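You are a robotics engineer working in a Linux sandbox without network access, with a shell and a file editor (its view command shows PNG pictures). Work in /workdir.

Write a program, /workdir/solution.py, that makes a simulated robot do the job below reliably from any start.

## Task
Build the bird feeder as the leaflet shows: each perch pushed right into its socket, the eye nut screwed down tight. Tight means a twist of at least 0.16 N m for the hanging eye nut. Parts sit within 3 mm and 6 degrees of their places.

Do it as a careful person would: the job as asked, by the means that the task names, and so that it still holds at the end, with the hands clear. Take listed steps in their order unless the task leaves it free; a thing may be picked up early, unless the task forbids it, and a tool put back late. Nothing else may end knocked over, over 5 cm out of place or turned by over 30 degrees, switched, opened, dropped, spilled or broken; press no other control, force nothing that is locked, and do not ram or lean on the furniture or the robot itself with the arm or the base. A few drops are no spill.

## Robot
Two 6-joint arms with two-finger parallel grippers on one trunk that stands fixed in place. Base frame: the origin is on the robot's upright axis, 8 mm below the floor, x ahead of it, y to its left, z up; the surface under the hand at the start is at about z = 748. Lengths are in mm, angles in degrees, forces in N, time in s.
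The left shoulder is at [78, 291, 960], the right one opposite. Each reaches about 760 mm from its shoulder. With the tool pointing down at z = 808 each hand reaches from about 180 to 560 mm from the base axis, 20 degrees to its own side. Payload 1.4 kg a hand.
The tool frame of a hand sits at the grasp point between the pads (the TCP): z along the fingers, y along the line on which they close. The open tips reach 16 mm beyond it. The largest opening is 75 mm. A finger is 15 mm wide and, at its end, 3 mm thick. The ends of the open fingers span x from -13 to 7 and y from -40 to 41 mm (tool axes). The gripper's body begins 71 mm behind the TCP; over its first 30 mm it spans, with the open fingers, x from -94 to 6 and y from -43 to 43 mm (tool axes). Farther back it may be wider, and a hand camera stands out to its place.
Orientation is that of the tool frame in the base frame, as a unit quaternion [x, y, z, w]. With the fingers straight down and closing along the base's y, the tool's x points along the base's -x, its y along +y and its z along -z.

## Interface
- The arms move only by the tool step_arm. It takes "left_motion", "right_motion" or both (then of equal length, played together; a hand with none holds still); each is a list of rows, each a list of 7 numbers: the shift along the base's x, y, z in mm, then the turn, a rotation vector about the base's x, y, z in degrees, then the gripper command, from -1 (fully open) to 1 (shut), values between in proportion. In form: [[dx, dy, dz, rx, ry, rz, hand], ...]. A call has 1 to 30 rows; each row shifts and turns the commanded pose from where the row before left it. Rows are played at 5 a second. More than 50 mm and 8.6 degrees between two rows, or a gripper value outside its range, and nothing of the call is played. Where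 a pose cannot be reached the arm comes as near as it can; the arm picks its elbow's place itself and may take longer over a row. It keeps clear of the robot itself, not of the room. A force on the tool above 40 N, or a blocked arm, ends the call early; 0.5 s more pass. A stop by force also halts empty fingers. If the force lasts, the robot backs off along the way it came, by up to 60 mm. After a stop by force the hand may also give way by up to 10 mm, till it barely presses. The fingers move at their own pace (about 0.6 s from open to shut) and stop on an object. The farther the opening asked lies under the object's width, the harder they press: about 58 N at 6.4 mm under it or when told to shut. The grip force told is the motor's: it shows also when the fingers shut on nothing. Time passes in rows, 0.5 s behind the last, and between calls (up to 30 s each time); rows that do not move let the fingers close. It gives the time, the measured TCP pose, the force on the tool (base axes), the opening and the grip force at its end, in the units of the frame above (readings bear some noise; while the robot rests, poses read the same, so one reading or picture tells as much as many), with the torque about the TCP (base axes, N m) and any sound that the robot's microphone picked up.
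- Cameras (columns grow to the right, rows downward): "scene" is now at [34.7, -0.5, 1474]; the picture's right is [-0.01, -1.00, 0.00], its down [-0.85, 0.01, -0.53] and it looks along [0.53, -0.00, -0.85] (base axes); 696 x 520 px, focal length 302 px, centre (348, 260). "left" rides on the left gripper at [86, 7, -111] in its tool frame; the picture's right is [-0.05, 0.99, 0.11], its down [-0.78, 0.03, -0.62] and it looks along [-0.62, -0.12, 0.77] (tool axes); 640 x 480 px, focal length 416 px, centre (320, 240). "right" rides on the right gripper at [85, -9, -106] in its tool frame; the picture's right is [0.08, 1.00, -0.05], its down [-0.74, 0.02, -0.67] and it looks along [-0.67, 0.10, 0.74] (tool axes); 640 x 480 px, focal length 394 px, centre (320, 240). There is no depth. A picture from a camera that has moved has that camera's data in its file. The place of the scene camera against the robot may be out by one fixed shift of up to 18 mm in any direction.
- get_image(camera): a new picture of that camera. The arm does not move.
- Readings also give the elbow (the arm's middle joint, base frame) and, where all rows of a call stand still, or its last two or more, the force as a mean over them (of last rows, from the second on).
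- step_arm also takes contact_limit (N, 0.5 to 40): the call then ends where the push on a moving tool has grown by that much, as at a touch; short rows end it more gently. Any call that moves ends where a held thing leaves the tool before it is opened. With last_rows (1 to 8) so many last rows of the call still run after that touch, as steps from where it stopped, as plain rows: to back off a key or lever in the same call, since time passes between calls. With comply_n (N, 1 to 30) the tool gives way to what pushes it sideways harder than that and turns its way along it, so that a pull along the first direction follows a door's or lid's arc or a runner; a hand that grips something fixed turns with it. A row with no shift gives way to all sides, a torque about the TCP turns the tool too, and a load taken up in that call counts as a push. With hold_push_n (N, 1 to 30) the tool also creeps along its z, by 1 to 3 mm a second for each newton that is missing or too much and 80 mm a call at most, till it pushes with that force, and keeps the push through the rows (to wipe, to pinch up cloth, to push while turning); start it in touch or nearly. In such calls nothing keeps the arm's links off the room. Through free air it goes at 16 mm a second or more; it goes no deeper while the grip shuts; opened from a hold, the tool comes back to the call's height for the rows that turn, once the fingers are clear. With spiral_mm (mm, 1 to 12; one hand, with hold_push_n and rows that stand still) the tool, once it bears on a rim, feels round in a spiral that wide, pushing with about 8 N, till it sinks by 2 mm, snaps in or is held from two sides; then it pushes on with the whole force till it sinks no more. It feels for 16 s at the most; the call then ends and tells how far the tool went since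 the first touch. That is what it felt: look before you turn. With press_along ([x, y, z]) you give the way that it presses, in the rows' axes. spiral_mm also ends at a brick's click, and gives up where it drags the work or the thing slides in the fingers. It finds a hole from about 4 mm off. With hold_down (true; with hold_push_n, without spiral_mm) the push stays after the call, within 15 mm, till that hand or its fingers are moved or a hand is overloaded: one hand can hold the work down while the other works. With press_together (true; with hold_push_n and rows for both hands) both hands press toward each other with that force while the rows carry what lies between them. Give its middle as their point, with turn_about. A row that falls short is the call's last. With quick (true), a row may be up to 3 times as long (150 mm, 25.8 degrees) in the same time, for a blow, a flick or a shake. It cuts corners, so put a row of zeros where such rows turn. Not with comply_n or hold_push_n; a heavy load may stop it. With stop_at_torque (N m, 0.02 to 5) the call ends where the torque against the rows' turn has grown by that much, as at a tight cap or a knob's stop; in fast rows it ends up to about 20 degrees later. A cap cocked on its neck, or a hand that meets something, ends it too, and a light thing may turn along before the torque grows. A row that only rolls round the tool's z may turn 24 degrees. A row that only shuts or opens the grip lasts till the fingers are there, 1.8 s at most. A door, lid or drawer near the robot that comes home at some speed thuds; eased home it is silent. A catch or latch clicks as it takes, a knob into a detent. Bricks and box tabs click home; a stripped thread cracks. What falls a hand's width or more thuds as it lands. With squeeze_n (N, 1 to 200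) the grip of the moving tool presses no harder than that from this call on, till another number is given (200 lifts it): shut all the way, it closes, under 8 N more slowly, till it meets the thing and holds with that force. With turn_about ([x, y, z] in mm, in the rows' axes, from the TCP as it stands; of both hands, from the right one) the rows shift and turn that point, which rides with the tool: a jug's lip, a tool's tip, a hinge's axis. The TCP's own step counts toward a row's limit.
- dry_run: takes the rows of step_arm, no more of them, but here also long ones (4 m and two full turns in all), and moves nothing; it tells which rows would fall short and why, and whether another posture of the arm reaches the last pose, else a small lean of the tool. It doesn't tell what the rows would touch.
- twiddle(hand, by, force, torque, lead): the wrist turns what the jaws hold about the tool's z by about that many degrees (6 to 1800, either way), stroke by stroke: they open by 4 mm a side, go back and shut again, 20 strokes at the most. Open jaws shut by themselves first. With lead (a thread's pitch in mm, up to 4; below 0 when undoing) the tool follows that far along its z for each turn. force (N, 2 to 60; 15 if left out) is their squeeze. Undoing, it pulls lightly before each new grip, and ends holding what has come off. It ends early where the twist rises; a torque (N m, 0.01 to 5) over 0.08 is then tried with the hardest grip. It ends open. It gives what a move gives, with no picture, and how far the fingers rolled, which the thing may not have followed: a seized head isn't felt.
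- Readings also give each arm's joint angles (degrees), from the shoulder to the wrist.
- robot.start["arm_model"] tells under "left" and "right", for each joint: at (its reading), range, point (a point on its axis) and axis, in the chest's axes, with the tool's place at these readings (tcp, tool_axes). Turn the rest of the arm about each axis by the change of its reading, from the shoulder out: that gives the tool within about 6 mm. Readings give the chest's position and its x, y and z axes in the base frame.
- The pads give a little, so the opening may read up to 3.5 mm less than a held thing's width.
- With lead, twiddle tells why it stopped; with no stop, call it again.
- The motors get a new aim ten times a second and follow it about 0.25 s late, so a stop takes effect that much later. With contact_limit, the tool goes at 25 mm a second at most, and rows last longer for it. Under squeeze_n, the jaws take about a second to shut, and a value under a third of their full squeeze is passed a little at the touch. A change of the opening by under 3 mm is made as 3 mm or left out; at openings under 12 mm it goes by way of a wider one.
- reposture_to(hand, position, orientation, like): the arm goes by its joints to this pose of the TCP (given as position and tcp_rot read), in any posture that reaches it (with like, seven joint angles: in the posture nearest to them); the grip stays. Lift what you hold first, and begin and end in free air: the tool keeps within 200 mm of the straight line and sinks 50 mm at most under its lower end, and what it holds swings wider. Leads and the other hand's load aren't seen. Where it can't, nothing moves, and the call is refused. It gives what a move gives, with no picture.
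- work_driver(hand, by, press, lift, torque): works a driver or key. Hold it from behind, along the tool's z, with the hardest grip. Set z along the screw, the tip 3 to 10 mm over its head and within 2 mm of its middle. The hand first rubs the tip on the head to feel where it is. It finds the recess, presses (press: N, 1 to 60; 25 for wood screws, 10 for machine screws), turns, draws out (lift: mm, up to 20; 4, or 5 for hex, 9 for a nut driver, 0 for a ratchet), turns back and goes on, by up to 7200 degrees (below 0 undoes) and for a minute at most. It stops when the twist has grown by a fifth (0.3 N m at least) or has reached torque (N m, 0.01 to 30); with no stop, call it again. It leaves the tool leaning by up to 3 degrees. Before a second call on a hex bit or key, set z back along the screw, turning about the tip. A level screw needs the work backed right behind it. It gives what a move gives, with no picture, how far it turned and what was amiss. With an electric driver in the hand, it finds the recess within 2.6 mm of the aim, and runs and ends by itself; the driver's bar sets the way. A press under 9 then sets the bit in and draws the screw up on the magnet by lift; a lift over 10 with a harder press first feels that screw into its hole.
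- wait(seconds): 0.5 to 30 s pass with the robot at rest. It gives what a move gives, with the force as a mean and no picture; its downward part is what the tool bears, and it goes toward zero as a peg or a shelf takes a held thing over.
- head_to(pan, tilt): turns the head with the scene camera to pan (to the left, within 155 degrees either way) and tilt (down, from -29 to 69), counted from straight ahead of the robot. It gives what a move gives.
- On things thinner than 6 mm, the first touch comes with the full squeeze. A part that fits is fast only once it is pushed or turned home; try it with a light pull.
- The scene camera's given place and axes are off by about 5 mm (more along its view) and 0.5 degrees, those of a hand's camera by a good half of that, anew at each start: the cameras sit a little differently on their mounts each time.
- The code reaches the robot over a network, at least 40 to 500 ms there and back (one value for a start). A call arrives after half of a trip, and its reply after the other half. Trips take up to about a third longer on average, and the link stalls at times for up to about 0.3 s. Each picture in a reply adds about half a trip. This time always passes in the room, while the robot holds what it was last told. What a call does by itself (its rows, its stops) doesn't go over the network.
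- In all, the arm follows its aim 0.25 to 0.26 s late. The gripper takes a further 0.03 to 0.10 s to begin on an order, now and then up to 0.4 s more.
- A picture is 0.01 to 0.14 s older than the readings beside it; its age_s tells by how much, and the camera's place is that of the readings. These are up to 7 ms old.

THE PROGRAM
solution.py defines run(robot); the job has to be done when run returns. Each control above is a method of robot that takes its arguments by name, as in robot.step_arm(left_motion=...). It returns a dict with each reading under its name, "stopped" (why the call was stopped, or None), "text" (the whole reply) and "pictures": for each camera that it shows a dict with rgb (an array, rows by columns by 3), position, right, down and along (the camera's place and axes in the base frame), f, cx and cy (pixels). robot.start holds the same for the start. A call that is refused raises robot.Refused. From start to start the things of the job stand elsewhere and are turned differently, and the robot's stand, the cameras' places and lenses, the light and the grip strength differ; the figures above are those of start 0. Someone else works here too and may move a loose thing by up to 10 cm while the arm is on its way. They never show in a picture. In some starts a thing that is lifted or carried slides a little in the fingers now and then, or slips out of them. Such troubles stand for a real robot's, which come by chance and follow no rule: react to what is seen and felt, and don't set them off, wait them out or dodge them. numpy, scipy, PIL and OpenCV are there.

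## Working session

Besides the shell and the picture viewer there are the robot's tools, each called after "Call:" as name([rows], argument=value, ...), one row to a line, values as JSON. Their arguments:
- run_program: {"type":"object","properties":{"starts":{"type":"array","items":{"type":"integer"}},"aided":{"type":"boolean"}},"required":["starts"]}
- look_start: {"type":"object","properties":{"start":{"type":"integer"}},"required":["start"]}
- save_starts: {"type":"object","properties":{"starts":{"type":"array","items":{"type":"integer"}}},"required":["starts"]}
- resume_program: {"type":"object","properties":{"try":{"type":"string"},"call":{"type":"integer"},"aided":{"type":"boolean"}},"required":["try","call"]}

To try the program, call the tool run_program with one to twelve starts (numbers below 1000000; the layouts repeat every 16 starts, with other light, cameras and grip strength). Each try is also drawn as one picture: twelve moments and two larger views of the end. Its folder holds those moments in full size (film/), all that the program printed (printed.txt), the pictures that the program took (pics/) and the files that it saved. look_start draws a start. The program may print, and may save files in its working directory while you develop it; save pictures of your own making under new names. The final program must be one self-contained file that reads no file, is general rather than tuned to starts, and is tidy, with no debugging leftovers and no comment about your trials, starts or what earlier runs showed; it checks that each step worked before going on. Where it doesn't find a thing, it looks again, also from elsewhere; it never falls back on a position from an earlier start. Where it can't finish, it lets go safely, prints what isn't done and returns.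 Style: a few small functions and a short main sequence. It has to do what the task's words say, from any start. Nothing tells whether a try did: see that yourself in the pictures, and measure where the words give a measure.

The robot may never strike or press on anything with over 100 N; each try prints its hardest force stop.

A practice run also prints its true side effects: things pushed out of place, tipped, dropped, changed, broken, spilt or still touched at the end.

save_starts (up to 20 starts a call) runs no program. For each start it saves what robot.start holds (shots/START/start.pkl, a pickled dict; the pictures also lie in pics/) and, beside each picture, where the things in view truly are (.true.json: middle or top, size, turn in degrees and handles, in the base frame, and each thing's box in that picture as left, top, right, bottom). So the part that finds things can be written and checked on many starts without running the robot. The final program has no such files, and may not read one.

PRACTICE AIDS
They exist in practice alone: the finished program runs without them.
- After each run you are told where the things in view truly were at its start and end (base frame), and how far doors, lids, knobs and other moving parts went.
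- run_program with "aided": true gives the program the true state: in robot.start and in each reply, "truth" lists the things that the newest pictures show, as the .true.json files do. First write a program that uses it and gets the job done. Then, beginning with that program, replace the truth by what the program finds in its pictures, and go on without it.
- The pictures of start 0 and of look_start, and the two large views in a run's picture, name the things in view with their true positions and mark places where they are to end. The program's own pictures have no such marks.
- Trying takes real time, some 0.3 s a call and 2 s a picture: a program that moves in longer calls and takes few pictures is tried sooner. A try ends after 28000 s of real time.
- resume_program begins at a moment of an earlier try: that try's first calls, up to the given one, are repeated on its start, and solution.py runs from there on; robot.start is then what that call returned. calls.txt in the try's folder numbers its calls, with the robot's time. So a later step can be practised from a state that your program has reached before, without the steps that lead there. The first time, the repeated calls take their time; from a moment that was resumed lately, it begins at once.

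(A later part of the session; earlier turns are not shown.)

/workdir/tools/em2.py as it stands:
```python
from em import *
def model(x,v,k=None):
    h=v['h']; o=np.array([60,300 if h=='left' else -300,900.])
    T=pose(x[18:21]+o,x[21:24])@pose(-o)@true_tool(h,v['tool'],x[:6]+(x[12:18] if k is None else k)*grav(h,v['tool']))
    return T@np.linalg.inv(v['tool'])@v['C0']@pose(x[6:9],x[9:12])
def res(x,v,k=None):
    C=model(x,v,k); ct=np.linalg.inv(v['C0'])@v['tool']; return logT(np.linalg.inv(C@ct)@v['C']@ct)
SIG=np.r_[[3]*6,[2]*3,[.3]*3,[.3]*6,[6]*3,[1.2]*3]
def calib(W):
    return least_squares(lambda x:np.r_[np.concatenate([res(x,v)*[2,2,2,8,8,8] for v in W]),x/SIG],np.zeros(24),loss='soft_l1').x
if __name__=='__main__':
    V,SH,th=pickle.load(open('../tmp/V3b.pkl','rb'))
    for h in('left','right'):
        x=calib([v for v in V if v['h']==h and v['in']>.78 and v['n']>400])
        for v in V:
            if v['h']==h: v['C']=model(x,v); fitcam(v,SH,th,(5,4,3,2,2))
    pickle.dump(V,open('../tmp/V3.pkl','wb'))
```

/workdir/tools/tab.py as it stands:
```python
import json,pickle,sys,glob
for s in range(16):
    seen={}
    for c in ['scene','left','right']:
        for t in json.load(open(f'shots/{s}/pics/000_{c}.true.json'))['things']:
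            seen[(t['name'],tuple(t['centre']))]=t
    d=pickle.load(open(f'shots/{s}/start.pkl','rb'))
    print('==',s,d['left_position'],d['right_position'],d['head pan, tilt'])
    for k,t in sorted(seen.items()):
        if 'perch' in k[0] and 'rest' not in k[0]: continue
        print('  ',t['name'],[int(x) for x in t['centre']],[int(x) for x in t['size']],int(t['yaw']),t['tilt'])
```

```bash
cd /workdir; cat tools/vis.py; cat tools/ba.py; cat tools/em.py
```

```text
import numpy as np, cv2
from scipy.spatial.transform import Rotation as Rot
def pose(t=(0,0,0),w=(0,0,0)):
    T=np.eye(4); T[:3,:3]=Rot.from_rotvec(w,degrees=True).as_matrix(); T[:3,3]=t; return T
def app(T,X): return X@T[:3,:3].T+T[:3,3]
class Solid:
    def __init__(s,prof,T=None):
        s.p=np.array(prof,float); s.T=np.eye(4) if T is None else T; s.prep()
    def prep(s):
        s.lo=s.p[:,1].min()-1; s.R=s.p[:,0].max(); s.hi=s.p[:,1].max()+1
        m=np.zeros((int((s.hi-s.lo)*4)+2,int(s.R*4)+6),np.uint8)
        cv2.fillPoly(m,[np.round((s.p-[0,s.lo])*4).astype(np.int32)],1)
        s.mask=cv2.erode(m,np.ones((3,3),np.uint8))
    def hides(s,X,c):
        Ti=np.linalg.inv(s.T); X=app(Ti,X); c=app(Ti,c); d=c-X; L=np.linalg.norm(d,axis=1); d/=L[:,None]
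        a=(d[:,:2]**2).sum(1)+1e-9; b=(X[:,:2]*d[:,:2]).sum(1); q=b*b-a*((X[:,:2]**2).sum(1)-s.R**2); rt=np.sqrt(np.maximum(q,0))
        dz=np.where(abs(d[:,2])<1e-6,1e-6,d[:,2]); z0=(s.lo-X[:,2])/dz; z1=(s.hi-X[:,2])/dz
        t0=np.max([(-b-rt)/a,np.minimum(z0,z1),0*a+.3],0); t1=np.min([(-b+rt)/a,np.maximum(z0,z1),L],0)
        out=np.zeros(len(X),bool); k=np.nonzero((q>0)&(t1>t0))[0]
        t=t0[k,None]+(t1-t0)[k,None]*np.linspace(0,1,60)**1.5
        P=X[k,None]+t[...,None]*d[k,None]
        i=np.clip((P[...,2]-s.lo)*4+.5,0,s.mask.shape[0]-1).astype(int); j=np.minimum(np.hypot(P[...,0],P[...,1])*4+.5,s.mask.shape[1]-1).astype(int)
        out[k]=s.mask[i,j].any(1); return out
    def edges(s,c,step):
        """rows: vertex a, vertex b, weight of b, phi, contour flag, outward sign"""
        c=app(np.linalg.inv(s.T),c); rho=np.hypot(c[0],c[1]); pc=np.arctan2(c[1],c[0]); p=s.p; K=len(p)
        e=np.roll(p,-1,0)-p; ln=np.linalg.norm(e,axis=1); n=np.c_[e[:,1],-e[:,0]]/ln[:,None]; rows=[];N=[];Tg=[]
        for i in range(K):
            r,z=p[i]; j=(i+1)%K
            if r>0:
                ph=np.linspace(0,2*np.pi,max(12,int(2*np.pi*r/step)),endpoint=False)
                f0,f1=(m[0]*(rho*np.cos(ph-pc)-r)+m[1]*(c[2]-z)>0 for m in(n[i-1],n[i]))
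                convex=e[i-1,0]*e[i,1]-e[i-1,1]*e[i,0]>0
                con=(f0!=f1)&convex; k=con|(f0&f1&(n[i-1]@n[i]<.8)); ph=ph[k]; m=n[i-1]+n[i]
                rows.append(np.c_[0*ph+i,0*ph+i,0*ph,ph,con[k]]); N.append(np.c_[m[0]*np.cos(ph),m[0]*np.sin(ph),0*ph+m[1]]); Tg.append(np.c_[-np.sin(ph),np.cos(ph),0*ph])
            if n[i,0]>.05:
                k=(r-n[i,1]/n[i,0]*(c[2]-z))/rho
                if abs(k)<1:
                    m=int(ln[i]/step+.7); w=(np.arange(m)+.5)/max(m,1)
                    for ph in(pc+np.arccos(k),pc-np.arccos(k)):
                        rows.append(np.c_[0*w+i,0*w+j,w,0*w+ph,0*w+1]); N.append(np.tile([n[i,0]*np.cos(ph),n[i,0]*np.sin(ph),n[i,1]],(m,1))); Tg.append(np.tile([e[i,0]*np.cos(ph),e[i,0]*np.sin(ph),e[i,1]]/ln[i],(m,1)))
        rows=np.vstack(rows); R=s.T[:3,:3]
        return rows,s.points(rows),np.vstack(Tg)@R.T,np.vstack(N)@R.T
    def points(s,rows):
        q=s.p[rows[:,0].astype(int)]*(1-rows[:,2:3])+s.p[rows[:,1].astype(int)]*rows[:,2:3]
        return app(s.T,np.c_[q[:,0]*np.cos(rows[:,3]),q[:,0]*np.sin(rows[:,3]),q[:,1]])
def camT(p):
    T=np.eye(4); T[:3,:3]=Rot.from_matrix(np.array([p['right'],p['down'],p['along']]).T).as_matrix(); T[:3,3]=p['position']; return T
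def project(p,C,X):
    Y=app(np.linalg.inv(C),X); return Y[...,:2]/np.maximum(Y[...,2:],1e-3)*p['f']+[p['cx']-.5,p['cy']-.5]
def feat(rgb):
    L=cv2.GaussianBlur(rgb.astype(np.float32),(0,0),.7)
    return np.dstack([L[...,1]*.6,(L[...,1]-L[...,0])*1.5,(L[...,1]-L[...,2])*1.0])
def search(F,u,n,rng):
    k=np.arange(-rng-1,rng+1.1,.5); t=np.c_[-n[:,1],n[:,0]]; pr=0
    for o in(-1.5,0,1.5):
        q=(u[:,None]+k[None,:,None]*n[:,None]+o*t[:,None]).astype(np.float32)
        pr=pr+cv2.remap(F,q[...,0],q[...,1],cv2.INTER_LINEAR,borderMode=cv2.BORDER_REPLICATE)/3
    g=np.linalg.norm(pr[:,2:]-pr[:,:-2],axis=2)/(pr[...,0].mean(1,keepdims=True)/.6+15); k=k[1:-1]
    pk=(g[:,1:-1]>=g[:,:-2])&(g[:,1:-1]>g[:,2:]); sc=pk*np.minimum(g[:,1:-1],.12)*np.exp(-.5*(k[1:-1]/(.7*rng))**2)
    i=sc.argmax(1); a=np.arange(len(u)); g0,g1,g2=g[a,i],g[a,i+1],g[a,i+2]
    return k[i+1]+.25*(g0-g2)/np.minimum(g0-2*g1+g2,-1e-9),g1*pk[a,i]
def circle(R,r,n=10): a=np.arange(n)*2*np.pi/n; return np.c_[R+r*np.cos(a),r*np.sin(a)]
SOCK=[(0,28),(7.5,28),(7.5,48),(5.4,48),(4,46.4),(4,30),(0,30)]
def shapes():
  return {
 'feeder base':[Solid([(0,0),(67.5,0),(69.5,1.5),(69.5,11),(66,11),(66,4.3),(28.6,4.3),(28.6,10.8),(25.1,10.8),(25.1,4.3),(3,4.3),(3,247),(0,247)])],
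 'seed cone':[Solid([(3.5,0),(19.5,0),(19.5,2),(7.3,20),(7.3,35),(3.5,35)])],
 'port ring':[Solid([(22,0),(24,0),(25,1.5),(25,7),(28.5,7),(28.5,51),(25,51),(25,56.5),(24,58),(22,58)]),Solid(SOCK,pose((0,0,15.5),(0,90,0))),Solid(SOCK,pose((0,0,15.5),(0,-90,0)))],
 'seed tube':[Solid([(25.5,0),(28.5,0),(28.5,50),(25.5,50)])],
 'tube lid':[Solid([(3.5,0),(24,0),(25,1.5),(25,7),(28,7),(28,11),(8.7,12.4),(8.7,24),(3.5,24)])],
 'rain roof':[Solid([(3.5,20),(57,0),(59,0),(59,2),(11,22),(11,35.6),(3.5,35.6)])],
 'wooden perch':[Solid([(0,-35),(3,-35),(4,-33.5),(4,33.5),(3,35),(0,35)],pose(w=(0,90,0)))],
 'hanging eye nut':[Solid([(3,0),(10,0),(10,15),(0,15),(0,12),(3,12)]),Solid(circle(13,3.2),pose((0,0,28),(90,0,0)))]}
def gripper_mask(rgb):
    im=cv2.GaussianBlur(rgb,(0,0),1.5).astype(float); m=(im.max(2)<125)&(im[...,1]<im[...,0]*1.12+3)&(im[...,0]<im[...,1]*1.45+5)
    m=cv2.morphologyEx(m.astype(np.uint8),cv2.MORPH_OPEN,np.ones((5,5))); n,l=cv2.connectedComponents(m)
    m=np.isin(l,[k for k in np.unique(l[330:]) if k>0]); m[:140]=0; m[380:]=1
    return cv2.dilate(m.astype(np.uint8),np.ones((9,9)))>0
def measure(p,F,C,bodies,rng,px=5,hide=None,contour_only=False):
    """bodies: list of (solids, T with scale). yields per body and solid the matched edge points"""
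    out=[]; H,W=F.shape[:2]; loc=[app(np.linalg.inv(T),C[:3,3]) for S,T in bodies]
    for b,(S,T) in enumerate(bodies):
        Y=app(np.linalg.inv(C),T[:3,3])
        if Y[2]<40 or (abs(Y[:2])/Y[2]*p['f']>[W/2+150,H/2+150]).any(): continue
        for si,so in enumerate(S):
            rows,Xl,Tg,N=so.edges(loc[b],px*np.linalg.norm(loc[b])/p['f'])
            X=app(T,Xl); u=project(p,C,X); k=(u>4).all(1)&(u<[W-5,H-5]).all(1)
            if contour_only: k&=rows[:,4]>0
            if hide is not None: k[k]=~hide[u[k,1].astype(int),u[k,0].astype(int)]
            for b2,(S2,T2) in enumerate(bodies):
                for s2 in S2:
                    if k.any(): k[k]=~s2.hides(app(np.linalg.inv(T2),X[k]),loc[b2])
            if not k.any(): continue
            rows,X,u=rows[k],X[k],u[k]; t=project(p,C,X+.1*Tg[k]@T[:3,:3].T)-u; t/=np.linalg.norm(t,axis=1)[:,None]+1e-9; n=np.c_[-t[:,1],t[:,0]]
            d,st=search(F,u,n,rng); Y=app(np.linalg.inv(C),X)
            g=(np.c_[n,-(n*Y[:,:2]).sum(1)/Y[:,2]]*p['f']/Y[:,2:])@C[:3,:3].T
            out.append(dict(b=b,si=si,rows=rows,X=X,u=u,n=n,d=d,st=st,g=g))
    return out
import sys,pickle; sys.path.insert(0,'/workdir/tools')
from vis import *
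def load(run):
    L=pickle.load(open(f'/workdir/runs/{run}/log.pkl','rb')); out=[]
    for n,k,r in L:
        if n=='step_arm': last=r
        if n=='get_image' and k['camera']!='scene':
            h=k['camera']; p=r['pictures'][h]; T=np.eye(4); T[:3,:3]=Rot.from_quat(last[h+'_tcp_rot']).as_matrix(); T[:3,3]=last[h+'_position']
            out.append(dict(h=h,p=p,C0=camT(p),C=camT(p),tool=T,J=np.delete(last[h+'_joint angles'],2),force=last.get(h+'_mean force'),F=feat(p['rgb']).astype(np.float32),hide=gripper_mask(p['rgb'])))
    return out
def things(start):
    import json; seen={}
    for c in('scene','left','right'):
        for t in json.load(open(f'/workdir/shots/{start}/pics/000_{c}.true.json'))['things']: seen[t['name'],tuple(t['centre'])]=t
    base=[t for t in seen.values() if t['name']=='feeder base'][0]; s=base['size'][2]/247; z0=base['foot_top_z'][0]; out=[]
    for t in seen.values():
        if t['name'] in('perch rest','leaflet','mealworms pot') or 'suet' in t['name']: continue
        T=pose([*t['centre'][:2],t['centre'][2] if 'perch' in t['name'] else z0],(0,0,t['yaw'])); 
        if 'nut' in t['name']: T=pose(t['centre'],(0,0,t['yaw']))@pose(w=(106,0,0))@pose((0,0,-22*s))
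        T[:3,:3]*=s; out.append((t['name'],T))
    return out
def sil(p,C,S,T,im):
    a=np.linspace(0,2*np.pi,30)
    for so in S:
        for i in range(len(so.p)):
            X=np.vstack([np.c_[r*np.cos(a),r*np.sin(a),0*a+z] for r,z in(so.p[i-1],so.p[i])])
            if X[:,2].max()>100: continue
            X=app(T@so.T,X)
            if app(np.linalg.inv(C),X)[:,2].min()>20: cv2.fillConvexPoly(im,cv2.convexHull(project(p,C,X).clip(-3000,3000).astype(np.int32)),1)
def twist(C,x): return pose(C[:3,3]+x[:3],x[3:])@pose(-C[:3,3])@C
def init(v,SH,th):
    im=v['p']['rgb'].astype(float)+8; gr=np.log(im[...,1]/im[...,0]); obs=((gr>.25)|(gr<-.9)).astype(np.float32)-.5; obs[v['hide']]=0; obs=np.pad(obs,60); best=(-1e9,)
    for roll in range(-8,9,2):
        C=v['C0']@pose(w=(0,0,roll)); m=np.zeros((600,760),np.float32); p=dict(v['p']); p['cx']+=60;p['cy']+=60
        for n,T in th:
            if n in('feeder base','port ring','rain roof','tube lid'): sil(p,C,SH[n],T,m)
        r=cv2.matchTemplate(np.pad(obs[::2,::2],30),m[::2,::2],cv2.TM_CCORR); j,i=np.unravel_index(r.argmax(),r.shape)
        if r.max()>best[0]: best=(r.max(),C@pose(w=np.degrees([(j-30)*2/p['f'],-(i-30)*2/p['f'],0])))
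    v['C']=best[1]
def wts(m,rng): return (m['st']>.02)*np.minimum(m['st']/.06,1)/(1+(m['d']/(.25*rng))**2)
def fitcam(v,SH,th,rngs=(14,14,10,7,5,3,2,2)):
    for rng in rngs:
        M=measure(v['p'],v['F'],v['C'],[(SH[n],T) for n,T in th],rng,hide=v['hide'],contour_only=rng>4)
        if not M: v['n']=0;v['in']=0;return
        J=np.vstack([-np.c_[m['g'],np.cross(m['X']-v['C'][:3,3],m['g'])*np.pi/180] for m in M]); d=np.concatenate([m['d'] for m in M]); w=np.concatenate([wts(m,rng) for m in M])
        A=J.T@(J*w[:,None]); x=np.linalg.solve(A+np.diag([.01]*3+[.3]*3)*rng**2,J.T@(w*d)); v['C']=twist(v['C'],x)
    v['n']=len(d); v['in']=np.mean((abs(d)<1)&(w>0)); v['M']=M; v['A']=A
def draw(v):
    im=v['p']['rgb'].copy(); im=cv2.resize(im,None,fx=2,fy=2,interpolation=cv2.INTER_CUBIC)
    for m in v['M']:
        for u,d,st in zip(m['u'],m['d'],m['st']): cv2.circle(im,tuple((u*2+1).astype(int)),1,(0,255,255) if abs(d)<1 and st>.02 else (255,0,255),-1)
    return im
if __name__=='__main__':
    SH=shapes(); th=things(3); V=load('007_start3')+load('005_start3')+load('008_start3')
    for i,v in enumerate(V):
        init(v,SH,th); fitcam(v,SH,th); print(i,v['n'],round(v['in'],2),end='; ')
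    pickle.dump(V,open('/workdir/tmp/V3.pkl','wb'))
from ba import *
from kin import *
from scipy.optimize import least_squares
np.set_printoptions(suppress=True,linewidth=170)
def grav(h,T):
    P,A=axes(h,T); c=[(P[1]+P[2])/2,(P[2]+P[3])/2,(P[3]+P[4])/2,app(T,np.array([-40,0,-100.]))]; m=[1.3,1.0,.4,1.0]; first=[0,0,1,2,3,3]
    return np.array([sum(np.cross(c[k]-P[j],[0,0,-9.8*m[k]])@A[j] for k in range(first[j],4))/1000 for j in range(6)])
def true_tool(h,T,dq):
    P,A=axes(h,T); M=np.eye(4)
    for p,a,d in zip(P,A,dq): M=M@pose(p,a*d)@pose(-p)
    return M@T
def logT(D): return np.r_[D[:3,3],Rot.from_matrix(D[:3,:3]).as_rotvec(degrees=True)]
if __name__=='__main__':
  V,SH,th=pickle.load(open(sys.argv[1],'rb'))
  for h in('left','right'):
    W=[v for v in V if v['h']==h and v['in']>.78 and v['n']>400]
    for mode in('off','grav','grav+base'):
        def model(x,v):
            T=true_tool(h,v['tool'],x[:6]+x[12:18]*grav(h,v['tool'])*(mode!='off'))
            if mode=='grav+base': T=pose(x[18:21]+np.array([60,0,960]),x[21:24])@pose([-60,0,-960])@T
            return T@np.linalg.inv(v['tool'])@v['C0']@pose(x[6:9],x[9:12])
        def res(x,v):
            C=model(x,v); ct=np.linalg.inv(v['C0'])@v['tool']; return logT(np.linalg.inv(C@ct)@v['C']@ct)
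        f=lambda x:np.r_[np.concatenate([res(x,v)*[1,1,1,4,4,4] for v in W]),x[:6]/5,x[6:9]/3,x[9:12]/.4,x[12:18]/2,x[18:21]/5,x[21:]/1]
        x=least_squares(f,np.zeros(24),loss='soft_l1').x; R=np.array([res(x,v) for v in W])
        print(h,mode,len(W),'q',x[:6].round(2),'mount',x[6:12].round(2),'k',x[12:18].round(2),x[18:].round(2),'rms',R.std(0).round(2))
        if mode=='grav':
          for v,r in list(zip(W,R))[:16]:
            T=true_tool(h,v['tool'],x[:6]); P,A=axes(h,v['tool']); Jm=np.vstack([np.cross(A,T[:3,3]-P).T*np.pi/180,A.T]); dq=np.linalg.solve(Jm,np.r_[T[:3,:3]@r[:3],T[:3,:3]@r[3:]])
            print('   ',v['J'].round().astype(int),r.round(1),'dq',dq.round(2),grav(h,v['tool'])[1:].round(2))
```

```bash
cd /workdir; python tools/tab.py; cat tools/em4.py; cat tools/mont.py; ls shots/0 shots/0/pics; cat shots/0/pics/000_scene.true.json | head -60
```

```text
== 0 [296.3, 153.7, 971.9] [311.7, -119.5, 971.7] [-0.4, 57.7]
   feeder base [489, 36, 872] [140, 140, 247] -95 0
   hanging eye nut [365, -301, 756] [34, 20, 44] 71 106
   perch rest [297, -85, 756] [55, 159, 16] -129 0
   port ring [655, 134, 777] [96, 57, 58] 169 0
   port ring [740, 235, 777] [96, 57, 58] 173 0
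   rain roof [444, -171, 766] [118, 118, 36] -118 0
   seed cone [506, 286, 766] [38, 38, 35] -88 0
   seed tube [401, 169, 773] [57, 57, 50] -105 0
   seed tube [605, 255, 773] [57, 57, 50] -61 0
   tube lid [260, -266, 760] [56, 56, 24] -158 0
== 1 [306.3, 130.5, 997.7] [314.6, -108.8, 967.2] [-18.9, 61.2]
   feeder base [434, 95, 861] [134, 134, 236] -92 0
   hanging eye nut [493, -286, 750] [32, 19, 42] 129 106
   perch rest [353, -208, 750] [60, 158, 15] -128 0
   port ring [677, 252, 770] [92, 54, 55] 76 0
   port ring [755, 127, 770] [92, 54, 55] 33 0
   rain roof [537, -166, 760] [113, 113, 34] -12 0
   seed cone [541, 338, 759] [36, 36, 33] 156 0
   seed tube [554, -6, 767] [54, 54, 48] -105 0
   seed tube [661, 49, 767] [54, 54, 48] 75 0
   tube lid [248, -391, 754] [54, 54, 23] -1 0
== 2 [302.0, 141.0, 963.8] [303.4, -138.5, 963.2] [9.0, 53.0]
   feeder base [492, 113, 861] [138, 138, 244] 3 0
   hanging eye nut [574, -158, 747] [33, 20, 44] -18 106
   perch rest [483, -28, 747] [57, 152, 14] -81 0
   port ring [544, 505, 768] [95, 56, 57] 66 0
   port ring [575, 369, 768] [95, 56, 57] -57 0
   rain roof [638, -26, 757] [116, 116, 36] -87 0
   seed cone [430, 407, 757] [37, 37, 35] -165 0
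   seed tube [367, 202, 764] [56, 56, 49] -98 0
   seed tube [563, -261, 764] [56, 56, 49] -146 0
   tube lid [471, 269, 751] [55, 55, 24] 9 0
== 3 [315.3, 299.7, 972.8] [298.3, -404.4, 971.8] [2.9, 48.3]
   feeder base [528, 56, 877] [146, 146, 258] 102 0
   hanging eye nut [601, -124, 756] [35, 21, 46] -21 106
   perch rest [471, -128, 755] [64, 156, 14] -93 0
   port ring [490, 419, 778] [100, 59, 61] 49 0
   port ring [538, 329, 778] [100, 59, 61] 7 0
   rain roof [435, -279, 767] [123, 123, 38] 172 0
   seed cone [348, 401, 766] [40, 40, 37] 148 0
   seed tube [445, 526, 774] [59, 59, 52] -17 0
   seed tube [483, 235, 774] [59, 59, 52] 26 0
   tube lid [607, -241, 760] [59, 59, 25] -165 0
== 4 [293.6, 262.3, 964.9] [292.6, -413.2, 984.2] [5.7, 51.0]
   feeder base [366, 108, 860] [134, 134, 237] 155 0
   hanging eye nut [498, -200, 749] [32, 19, 42] 50 106
   perch rest [347, -93, 750] [62, 161, 16] -90 0
   port ring [401, 233, 770] [92, 55, 56] 10 0
   port ring [543, 163, 770] [92, 55, 56] -8 0
   rain roof [551, -13, 759] [113, 113, 35] 153 0
   seed cone [290, 362, 759] [36, 36, 34] -154 0
   seed tube [378, 466, 766] [55, 55, 48] -98 0
   seed tube [410, 338, 766] [55, 55, 48] -41 0
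   tube lid [334, -221, 753] [54, 54, 23] -171 0
== 5 [264.8, 70.4, 1007.2] [329.7, -216.3, 994.6] [-12.5, 49.4]
   feeder base [456, -102, 863] [145, 145, 255] 160 0
   hanging eye nut [508, -394, 744] [35, 21, 46] -52 106
   perch rest [425, -242, 744] [61, 143, 16] -97 0
   port ring [641, 149, 766] [99, 59, 60] -70 0
   port ring [702, -70, 766] [99, 59, 60] 54 0
   rain roof [621, -209, 755] [121, 121, 37] -7 0
   seed cone [420, 133, 754] [39, 39, 36] -34 0
   seed tube [454, 275, 762] [59, 59, 52] -53 0
   seed tube [577, 6, 762] [59, 59, 52] 85 0
   tube lid [640, -408, 748] [58, 58, 25] -140 0
== 6 [319.3, 234.1, 988.0] [270.6, -40.4, 967.7] [13.6, 56.1]
   feeder base [468, 106, 863] [135, 135, 238] -19 0
   hanging eye nut [706, -214, 752] [32, 19, 43] -15 106
   perch rest [424, -159, 752] [63, 152, 15] -97 0
   port ring [494, 347, 772] [92, 55, 56] -8 0
   port ring [569, 298, 772] [92, 55, 56] -104 0
   rain roof [588, -110, 761] [113, 113, 35] -44 0
   seed cone [470, 240, 761] [36, 36, 34] 110 0
   seed tube [371, 282, 768] [55, 55, 48] 53 0
   seed tube [388, 447, 768] [55, 55, 48] 16 0
   tube lid [482, -275, 756] [54, 54, 23] -40 0
== 7 [266.5, 56.0, 985.6] [285.7, -271.2, 993.6] [-1.1, 56.1]
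   feeder base [504, -155, 858] [134, 134, 237] -117 0
   hanging eye nut [380, -392, 747] [32, 19, 42] 102 106
   perch rest [385, -297, 748] [64, 141, 16] -103 0
   port ring [480, 239, 768] [92, 55, 56] -62 0
   port ring [686, 81, 768] [92, 55, 56] 63 0
   rain roof [583, -313, 757] [113, 113, 35] 179 0
   seed cone [341, -185, 756] [36, 36, 34] -103 0
   seed tube [487, 60, 764] [55, 55, 48] 119 0
   seed tube [692, -189, 764] [55, 55, 48] 159 0
   tube lid [536, -495, 751] [54, 54, 23] 65 0
== 8 [307.6, 123.1, 998.9] [255.0, -471.6, 971.5] [3.9, 60.6]
   feeder base [534, -105, 878] [147, 147, 259] -14 0
   hanging eye nut [432, -337, 757] [35, 21, 46] 95 106
   perch rest [376, -239, 756] [58, 142, 15] -104 0
   port ring [477, 95, 779] [101, 60, 61] -38 0
   port ring [523, 262, 779] [101, 60, 61] 159 0
   rain roof [562, -343, 767] [123, 123, 38] -88 0
   seed cone [387, 74, 767] [40, 40, 37] -107 0
   seed tube [477, 389, 775] [60, 60, 52] -90 0
   seed tube [725, 28, 775] [60, 60, 52] 140 0
   tube lid [321, -405, 761] [59, 59, 25] -110 0
== 9 [267.3, 453.8, 1027.0] [256.7, -471.7, 969.9] [-4.3, 52.3]
   feeder base [607, -66, 869] [138, 138, 244] 177 0
   hanging eye nut [461, -367, 755] [33, 20, 44] -15 106
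   perch rest [413, -233, 754] [65, 156, 14] -94 0
   port ring [586, 106, 776] [95, 56, 57] 92 0
   port ring [651, 257, 776] [95, 56, 57] -111 0
   rain roof [583, -257, 765] [116, 116, 36] -98 0
   seed cone [458, 197, 764] [37, 37, 35] 119 0
   seed tube [425, 69, 772] [56, 56, 49] 18 0
   seed tube [493, 344, 772] [56, 56, 49] 63 0
   tube lid [439, -128, 759] [55, 55, 24] 166 0
== 10 [325.3, 225.3, 974.1] [288.8, -421.2, 995.3] [12.0, 51.7]
   feeder base [495, 115, 867] [134, 134, 236] 114 0
   hanging eye nut [684, -336, 757] [32, 19, 42] -176 106
   perch rest [454, -31, 756] [64, 146, 14] -75 0
   port ring [429, 323, 777] [92, 54, 55] 169 0
   port ring [686, 51, 777] [92, 54, 55] 51 0
   rain roof [691, -199, 766] [112, 112, 34] -82 0
   seed cone [356, 462, 766] [36, 36, 33] -29 0
   seed tube [486, 415, 773] [54, 54, 48] -74 0
   seed tube [612, 316, 773] [54, 54, 48] -169 0
   tube lid [414, -273, 761] [53, 53, 23] 38 0
== 11 [337.4, 205.8, 955.0] [321.5, -83.4, 955.4] [4.7, 53.6]
   feeder base [592, 36, 853] [139, 139, 245] -116 0
   hanging eye nut [440, -309, 739] [33, 20, 44] -7 106
   perch rest [417, -116, 739] [64, 145, 16] -79 0
   port ring [468, 162, 759] [95, 56, 57] -27 0
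   port ring [509, 246, 759] [95, 56, 57] -24 0
   rain roof [605, -208, 749] [117, 117, 36] -137 0
   seed cone [345, -221, 748] [38, 38, 35] 104 0
   seed tube [401, 297, 755] [56, 56, 50] -80 0
   seed tube [438, 425, 755] [56, 56, 50] -137 0
   tube lid [682, 179, 743] [55, 55, 24] -58 0
== 12 [272.8, 452.9, 968.3] [254.5, -474.4, 1011.2] [8.7, 58.0]
   feeder base [472, -67, 874] [146, 146, 257] -117 0
   hanging eye nut [546, -346, 754] [35, 21, 46] -6 106
   perch rest [483, -198, 752] [59, 140, 14] -86 0
   port ring [467, 163, 776] [100, 59, 60] 177 0
   port ring [626, 244, 776] [100, 59, 60] -101 0
   rain roof [757, -324, 764] [123, 123, 38] -11 0
   seed cone [639, 38, 764] [39, 39, 36] -149 0
   seed tube [512, 351, 771] [59, 59, 52] -175 0
   seed tube [637, 409, 771] [59, 59, 52] 160 0
   tube lid [653, -122, 758] [58, 58, 25] -39 0
== 13 [314.9, 106.3, 975.3] [290.6, -161.4, 1000.2] [-1.5, 57.5]
   feeder base [470, 15, 878] [146, 146, 257] 103 0
   hanging eye nut [437, -359, 758] [35, 21, 46] 177 106
   perch rest [303, -179, 757] [61, 157, 14] -87 0
   port ring [372, 245, 780] [100, 59, 60] -33 0
   port ring [572, 351, 780] [100, 59, 60] -27 0
   rain roof [492, -191, 768] [123, 123, 38] 112 0
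   seed cone [560, 193, 768] [39, 39, 36] 27 0
   seed tube [317, 134, 776] [59, 59, 52] 29 0
   seed tube [482, 410, 776] [59, 59, 52] 68 0
   tube lid [308, -381, 762] [58, 58, 25] -28 0
== 14 [292.6, 405.7, 968.5] [316.3, -347.8, 963.6] [35.2, 53.4]
   feeder base [490, 263, 867] [139, 139, 246] -67 0
   hanging eye nut [583, -87, 752] [34, 20, 44] 167 106
   perch rest [365, -3, 752] [57, 149, 15] -71 0
   port ring [292, 247, 773] [95, 57, 58] -77 0
   port ring [461, 500, 773] [95, 57, 58] -22 0
   rain roof [556, 93, 762] [117, 117, 36] 3 0
   seed cone [475, -114, 762] [38, 38, 35] 105 0
   seed tube [297, 604, 769] [57, 57, 50] -28 0
   seed tube [370, 437, 769] [57, 57, 50] 140 0
   tube lid [262, 469, 756] [56, 56, 24] 97 0
== 15 [289.3, 268.7, 1012.7] [311.8, -361.2, 967.2] [24.7, 60.4]
   feeder base [578, 270, 875] [147, 147, 259] 103 0
   hanging eye nut [578, 49, 753] [35, 21, 46] 168 106
   perch rest [428, 51, 753] [62, 149, 16] -50 0
   port ring [420, 440, 775] [101, 60, 61] 159 0
   port ring [459, 575, 775] [101, 60, 61] 44 0
   rain roof [471, -133, 764] [124, 124, 38] 51 0
   seed cone [288, 269, 763] [40, 40, 37] -51 0
   seed tube [265, 435, 771] [60, 60, 53] 163 0
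   seed tube [417, 234, 771] [60, 60, 53] -5 0
   tube lid [271, 569, 758] [59, 59, 25] 4 0
from em2 import *
sets=pickle.load(open('../tmp/sets.pkl','rb'))
for key,W in sets.items():
    x=calib(W); R=np.array([res(x,v) for v in W])
    print(key,len(W),'q',x[:6].round(1),'mnt',x[6:12].round(1),'k',x[13:17].round(2),'base',x[18:].round(1),'rms',R.std(0).round(2))
    # backlash by direction of last motion
    sg=1 if key[1]=='left' else -1
    def f(y):
        out=[]
        for v in W:
            z=y[:24].copy(); z[:6]+=y[24:30]*v['dir']*[-sg,1,1,1,-sg,-sg]; out.append(res(z,v))
        return np.array(out)
    y=least_squares(lambda y:np.r_[(f(y)*[2,2,2,8,8,8]).ravel(),y[:24]/SIG,y[24:]/.5],np.r_[x,np.zeros(6)],loss='soft_l1').x
    print('      backlash',y[24:].round(2),'rms',f(y).std(0).round(2))
import sys
from PIL import Image, ImageDraw
def mont(files,out,cols=3,rot=False,scale=1.0,crop=None):
    ims=[]
    for f in files:
        im=Image.open(f).convert('RGB') if isinstance(f,str) else Image.fromarray(f)
        if crop: im=im.crop(crop)
        if rot and 'scene' not in str(f): im=im.rotate(180)
        if scale!=1: im=im.resize((int(im.width*scale),int(im.height*scale)),Image.LANCZOS)
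        if isinstance(f,str): ImageDraw.Draw(im).text((4,4),f.split('/')[-1],fill=(255,0,255))
        ims.append(im)
    w=max(i.width for i in ims);h=max(i.height for i in ims); cols=min(cols,len(ims))
    M=Image.new('RGB',(w*cols,h*((len(ims)+cols-1)//cols)))
    for i,im in enumerate(ims): M.paste(im,((i%cols)*w,(i//cols)*h))
    M.save(out)
if __name__=='__main__':
    import argparse
    a=argparse.ArgumentParser(); a.add_argument('f',nargs='+'); a.add_argument('-o',default='/workdir/tmp/m.png'); a.add_argument('-c',type=int,default=3); a.add_argument('-r',action='store_true'); a.add_argument('-s',type=float,default=1); a.add_argument('-k',default=None)
    a=a.parse_args(); mont(a.f,a.o,a.c,a.r,a.s,tuple(map(int,a.k.split(','))) if a.k else None)
shots/0:
pics
start.pkl

shots/0/pics:
000_left.json
000_left.png
000_left.true.json
000_right.json
000_right.png
000_right.true.json
000_scene.json
000_scene.png
000_scene.true.json
{"time_s": 0.0, "things": [{"name": "feeder base", "centre": [489.0, 36.0, 872.0], "size": [140.0, 140.0, 247.0], "yaw": -95.0, "tilt": 0, "foot_top_z": [748.0, 995.0], "box": [310, 195, 360, 279]}, {"name": "seed cone", "centre": [506.0, 286.0, 766.0], "size": [38.0, 38.0, 35.0], "yaw": -88.0, "tilt": 0, "foot_top_z": [748.0, 783.0]}, {"name": "port ring", "centre": [655.0, 134.0, 777.0], "size": [96.0, 57.0, 58.0], "yaw": 169.0, "tilt": 0, "foot_top_z": [748.0, 806.0], "box": [293, 194, 314, 223]}, {"name": "wooden perch", "centre": [252.0, -49.0, 765.0], "size": [70.0, 8.0, 8.0], "yaw": 51.0, "tilt": 0, "foot_top_z": [761.0, 769.0], "box": [357, 328, 382, 349]}, {"name": "wooden perch", "centre": [282.0, -73.0, 765.0], "size": [70.0, 8.0, 8.0], "yaw": 56.0, "tilt": 0, "foot_top_z": [761.0, 769.0], "box": [366, 317, 392, 335]}, {"name": "seed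 tube", "centre": [401.0, 169.0, 773.0], "size": [57.0, 57.0, 50.0], "yaw": -105.0, "tilt": 0, "foot_top_z": [748.0, 798.0], "box": [270, 267, 296, 295]}, {"name": "port ring", "centre": [740.0, 235.0, 777.0], "size": [96.0, 57.0, 58.0], "yaw": 173.0, "tilt": 0, "foot_top_z": [748.0, 806.0], "box": [269, 184, 284, 203]}, {"name": "wooden perch", "centre": [311.0, -97.0, 765.0], "size": [70.0, 8.0, 8.0], "yaw": 56.0, "tilt": 0, "foot_top_z": [761.0, 769.0], "box": [375, 306, 401, 323]}, {"name": "wooden perch", "centre": [341.0, -120.0, 765.0], "size": [70.0, 8.0, 8.0], "yaw": -129.0, "tilt": 0, "foot_top_z": [761.0, 769.0], "box": [384, 295, 409, 312]}, {"name": "seed tube", "centre": [605.0, 255.0, 773.0], "size": [57.0, 57.0, 50.0], "yaw": -61.0, "tilt": 0, "foot_top_z": [748.0, 798.0]}, {"name": "tube lid", "centre": [260.0, -266.0, 760.0], "size": [56.0, 56.0, 24.0], "yaw": -158.0, "tilt": 0, "foot_top_z": [748.0, 772.0], "box": [448, 324, 473, 348]}, {"name": "rain roof", "centre": [444.0, -171.0, 766.0], "size": [118.0, 118.0, 36.0], "yaw": -118.0, "tilt": 0, "foot_top_z": [748.0, 784.0], "box": [390, 253, 428, 291]}, {"name": "hanging eye nut", "centre": [365.0, -301.0, 756.0], "size": [34.0, 20.0, 44.0], "yaw": 71.0, "tilt": 106, "foot_top_z": [741.0, 772.0], "box": [459, 289, 471, 305]}, {"name": "perch rest", "centre": [297.0, -85.0, 756.0], "size": [55.0, 159.0, 16.0], "yaw": -129.0, "tilt": 0, "foot_top_z": [748.0, 764.0], "box": [355, 292, 410, 354]}]}
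```

View /workdir/start0/pics/000_scene.png

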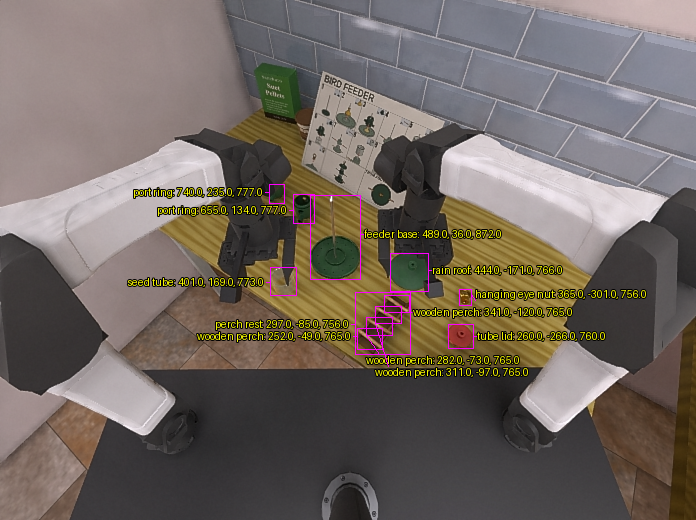

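```bash
cd /workdir; ls runs/005_start3/pics runs/008_start3/pics runs/002_start1/pics runs/003_start3/pics runs/004_start3/pics tmp | head -150; cat solution.py | tail -40
```

```text
runs/002_start1/pics:
000_left.json
000_left.png
000_right.json
000_right.png
000_scene.json
000_scene.png

runs/003_start3/pics:
000_left.json
000_left.png
000_right.json
000_right.png
000_scene.json
000_scene.png
005_right.json
005_right.png
007_right.json
007_right.png
009_right.json
009_right.png
011_right.json
011_right.png
015_right.json
015_right.png
016_scene.json
016_scene.png

runs/004_start3/pics:
000_left.json
000_left.png
000_right.json
000_right.png
000_scene.json
000_scene.png
003_right.json
003_right.png
006_right.json
006_right.png
008_right.json
008_right.png
010_right.json
010_right.png
015_left.json
015_left.png
018_left.json
018_left.png
020_left.json
020_left.png
022_left.json
022_left.png
023_scene.json
023_scene.png

runs/005_start3/pics:
000_left.json
000_left.png
000_right.json
000_right.png
000_scene.json
000_scene.png
002_left.json
002_left.png
006_left.json
006_left.png
009_left.json
009_left.png
013_left.json
013_left.png
016_left.json
016_left.png
020_left.json
020_left.png
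024_right.json
024_right.png
027_right.json
027_right.png
031_right.json
031_right.png
035_right.json
035_right.png
037_right.json
037_right.png
042_right.json
042_right.png

runs/008_start3/pics:
000_left.json
000_left.png
000_right.json
000_right.png
000_scene.json
000_scene.png
005_left.json
005_left.png
010_left.json
010_left.png
014_left.json
014_left.png
019_left.json
019_left.png
026_left.json
026_left.png
034_right.json
034_right.png
039_right.json
039_right.png
044_right.json
044_right.png
049_right.json
049_right.png
055_right.json
055_right.png

tmp:
V3.pkl
V3b.pkl
leaf.png
m.png
m0.png
m1.png
pnp_007_start10.pkl
pnp_007_start3.pkl
sets.pkl
    J=np.array([j1,j2,j3,j4,j5,j6])
    return J,min((J-LIM[:,0]).min(),(LIM[:,1]-J).min())
def axes(hand,T):
    """points and axes of six joints for read tool pose T"""
    s=1 if hand=='left' else -1
    R=T[:3,:3]; W=T[:3,3]-R@np.array([44.0,0,166.4]); O=np.array([60,300*s,960.]); d=W-O; d[2]=0; e=d/np.linalg.norm(d); n=np.array([-e[1],e[0],0])
    z=R[:,2]; zp=z-(z@n)*n; zp/=np.linalg.norm(zp); P=W-74*zp; S=O+20*e; D=np.linalg.norm(P-S); u=(P-S)/D
    a=min((D*D+264**2-252.24**2)/(2*D),264); E=S+a*u+np.sqrt(264**2-a*a)*np.cross(u,n)
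    return np.array([O,S,E,P,W,W]),np.array([[0,0,1.],n,n,n,np.cross(n,zp),z])
def fk(hand,J):
    s=1 if hand=='left' else -1; a=np.radians(J); az=-s*a[0]; e=np.array([np.cos(az),np.sin(az),0]); n=np.array([-e[1],e[0],0]); up=np.array([0,0,1.])
    d=lambda t:np.sin(t)*e+np.cos(t)*up
    zp=d(a[1]+a[2]+a[3]); W=np.array([60,300*s,960])+20*e+264*d(a[1])+252.24*d(a[1]+a[2]-np.radians(13.76))+74*zp
    b=s*(a[4]-np.pi/2); z=np.cos(b)*zp+np.sin(b)*n; x0=np.cross(n,zp); y0=np.cross(z,x0); c=s*a[5]; x=np.cos(c)*x0-np.sin(c)*y0
    R=np.c_[x,np.cross(z,x),z]; return W+R@[44,0,166.4],Rot.from_matrix(R)
def run(robot):
    s=R(robot); h='left'
    def play(ps):
        rows=[]
        for p,q in ps:
            p0,q0=s.cmd[h]; rows.append([*map(float,p-p0),*map(float,(q*q0.inv()).as_rotvec(degrees=True)),-1.]); s.cmd[h]=[p,q]
        s.call('step_arm',left_motion=rows)
    def J(): return np.array(ik(h,s.pos(h),s.rot(h))[0])
    s.move(h,[400,300,1000],ry(-40)*DOWN)
    q=rz(-28)*ry(-57)*DOWN; p=np.array([500,130,1070.]); s.move(h,p,q)
    G=ik(h,p,q)[0]
    for name,prof in (('fast',[.5,1,1,.5,0,0]),('slow',[.5,1,1,.8,.6,.4,.2,0,0]),('taper',[.5,1,1,.6,.3,.15,.06,0,0])):
        C=G.copy(); B=np.array([1.2,-1.2,-1.5,2,2,2])
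        for k in range(6):
            play([fk(h,C+B*a) for a in prof]); e=J()-G
            s.note(name,(s.pos(h)-p).round(1),e.round(2),'lag',(J()-C).round(2)); C=C-e*(1 if k<2 else .5)
    for dz in (3,1.5):
      for rep in range(2):
        play([(p+[0,0,a],q) for a in(15,30,30,30)])
        out=[]
        play([(p+[0,0,a],q) for a in np.arange(30,10,-dz)])
        for z in np.arange(10,-12,-3):
            play([(p+[0,0,a],q) for a in np.arange(z,z-3,-dz)]); out.append((s.pos(h)-s.cmd[h][0]).round(1).tolist())
        s.note('desc',dz,out)
    s.save()
```

View /workdir/tmp/leaf.png

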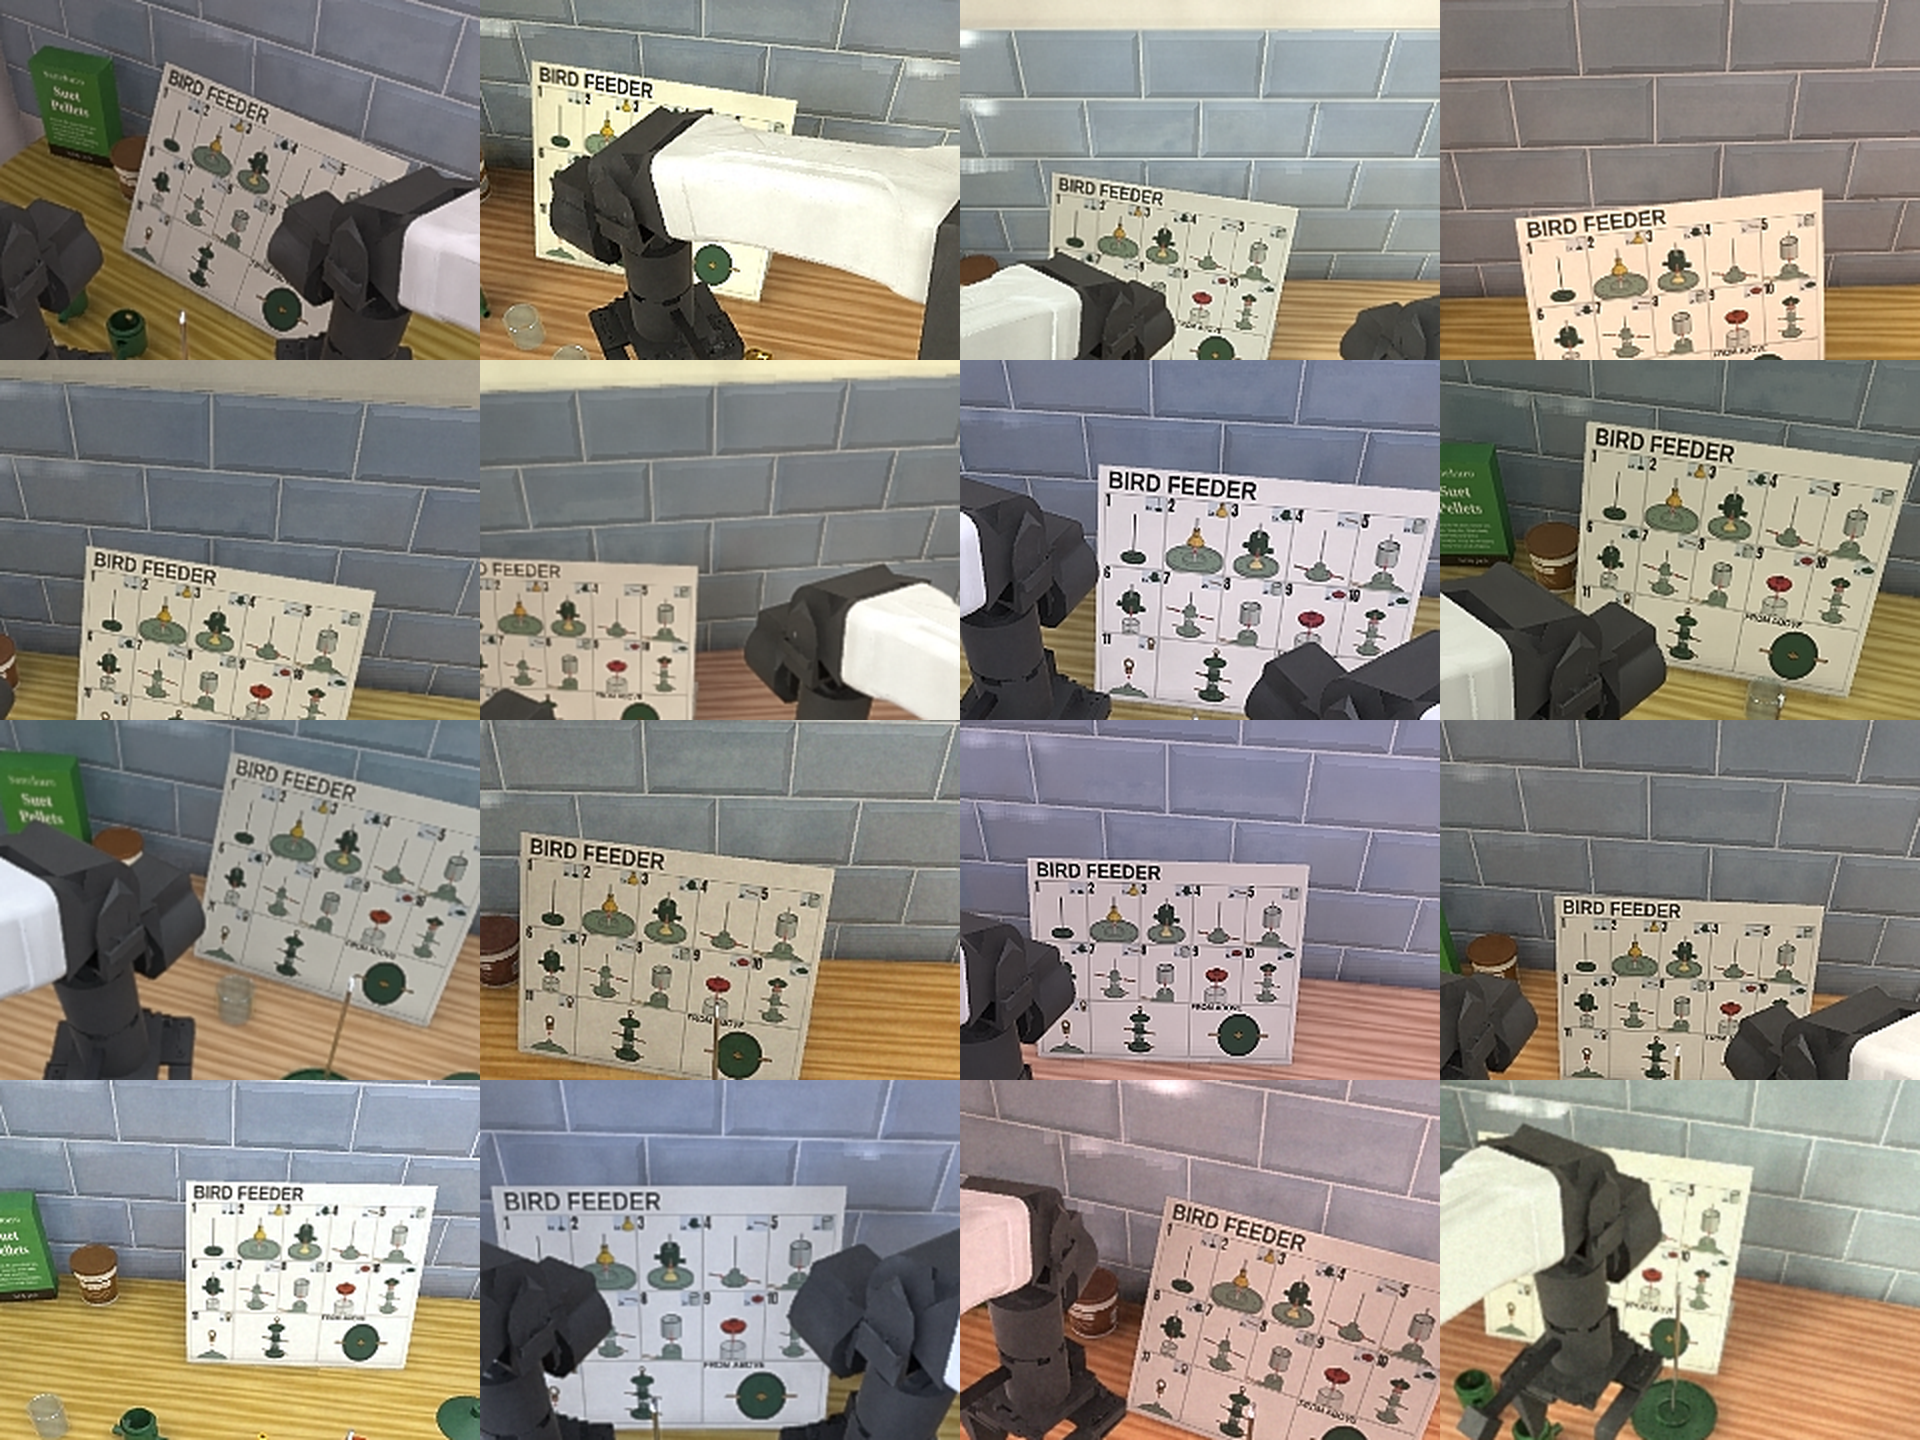

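```bash
cd /workdir; python tools/mont.py runs/005_start3/pics/{006_left,013_left,020_left,027_right,035_right,042_right}.png -r -c 3 -s 0.8
```

```text
(no output)
```

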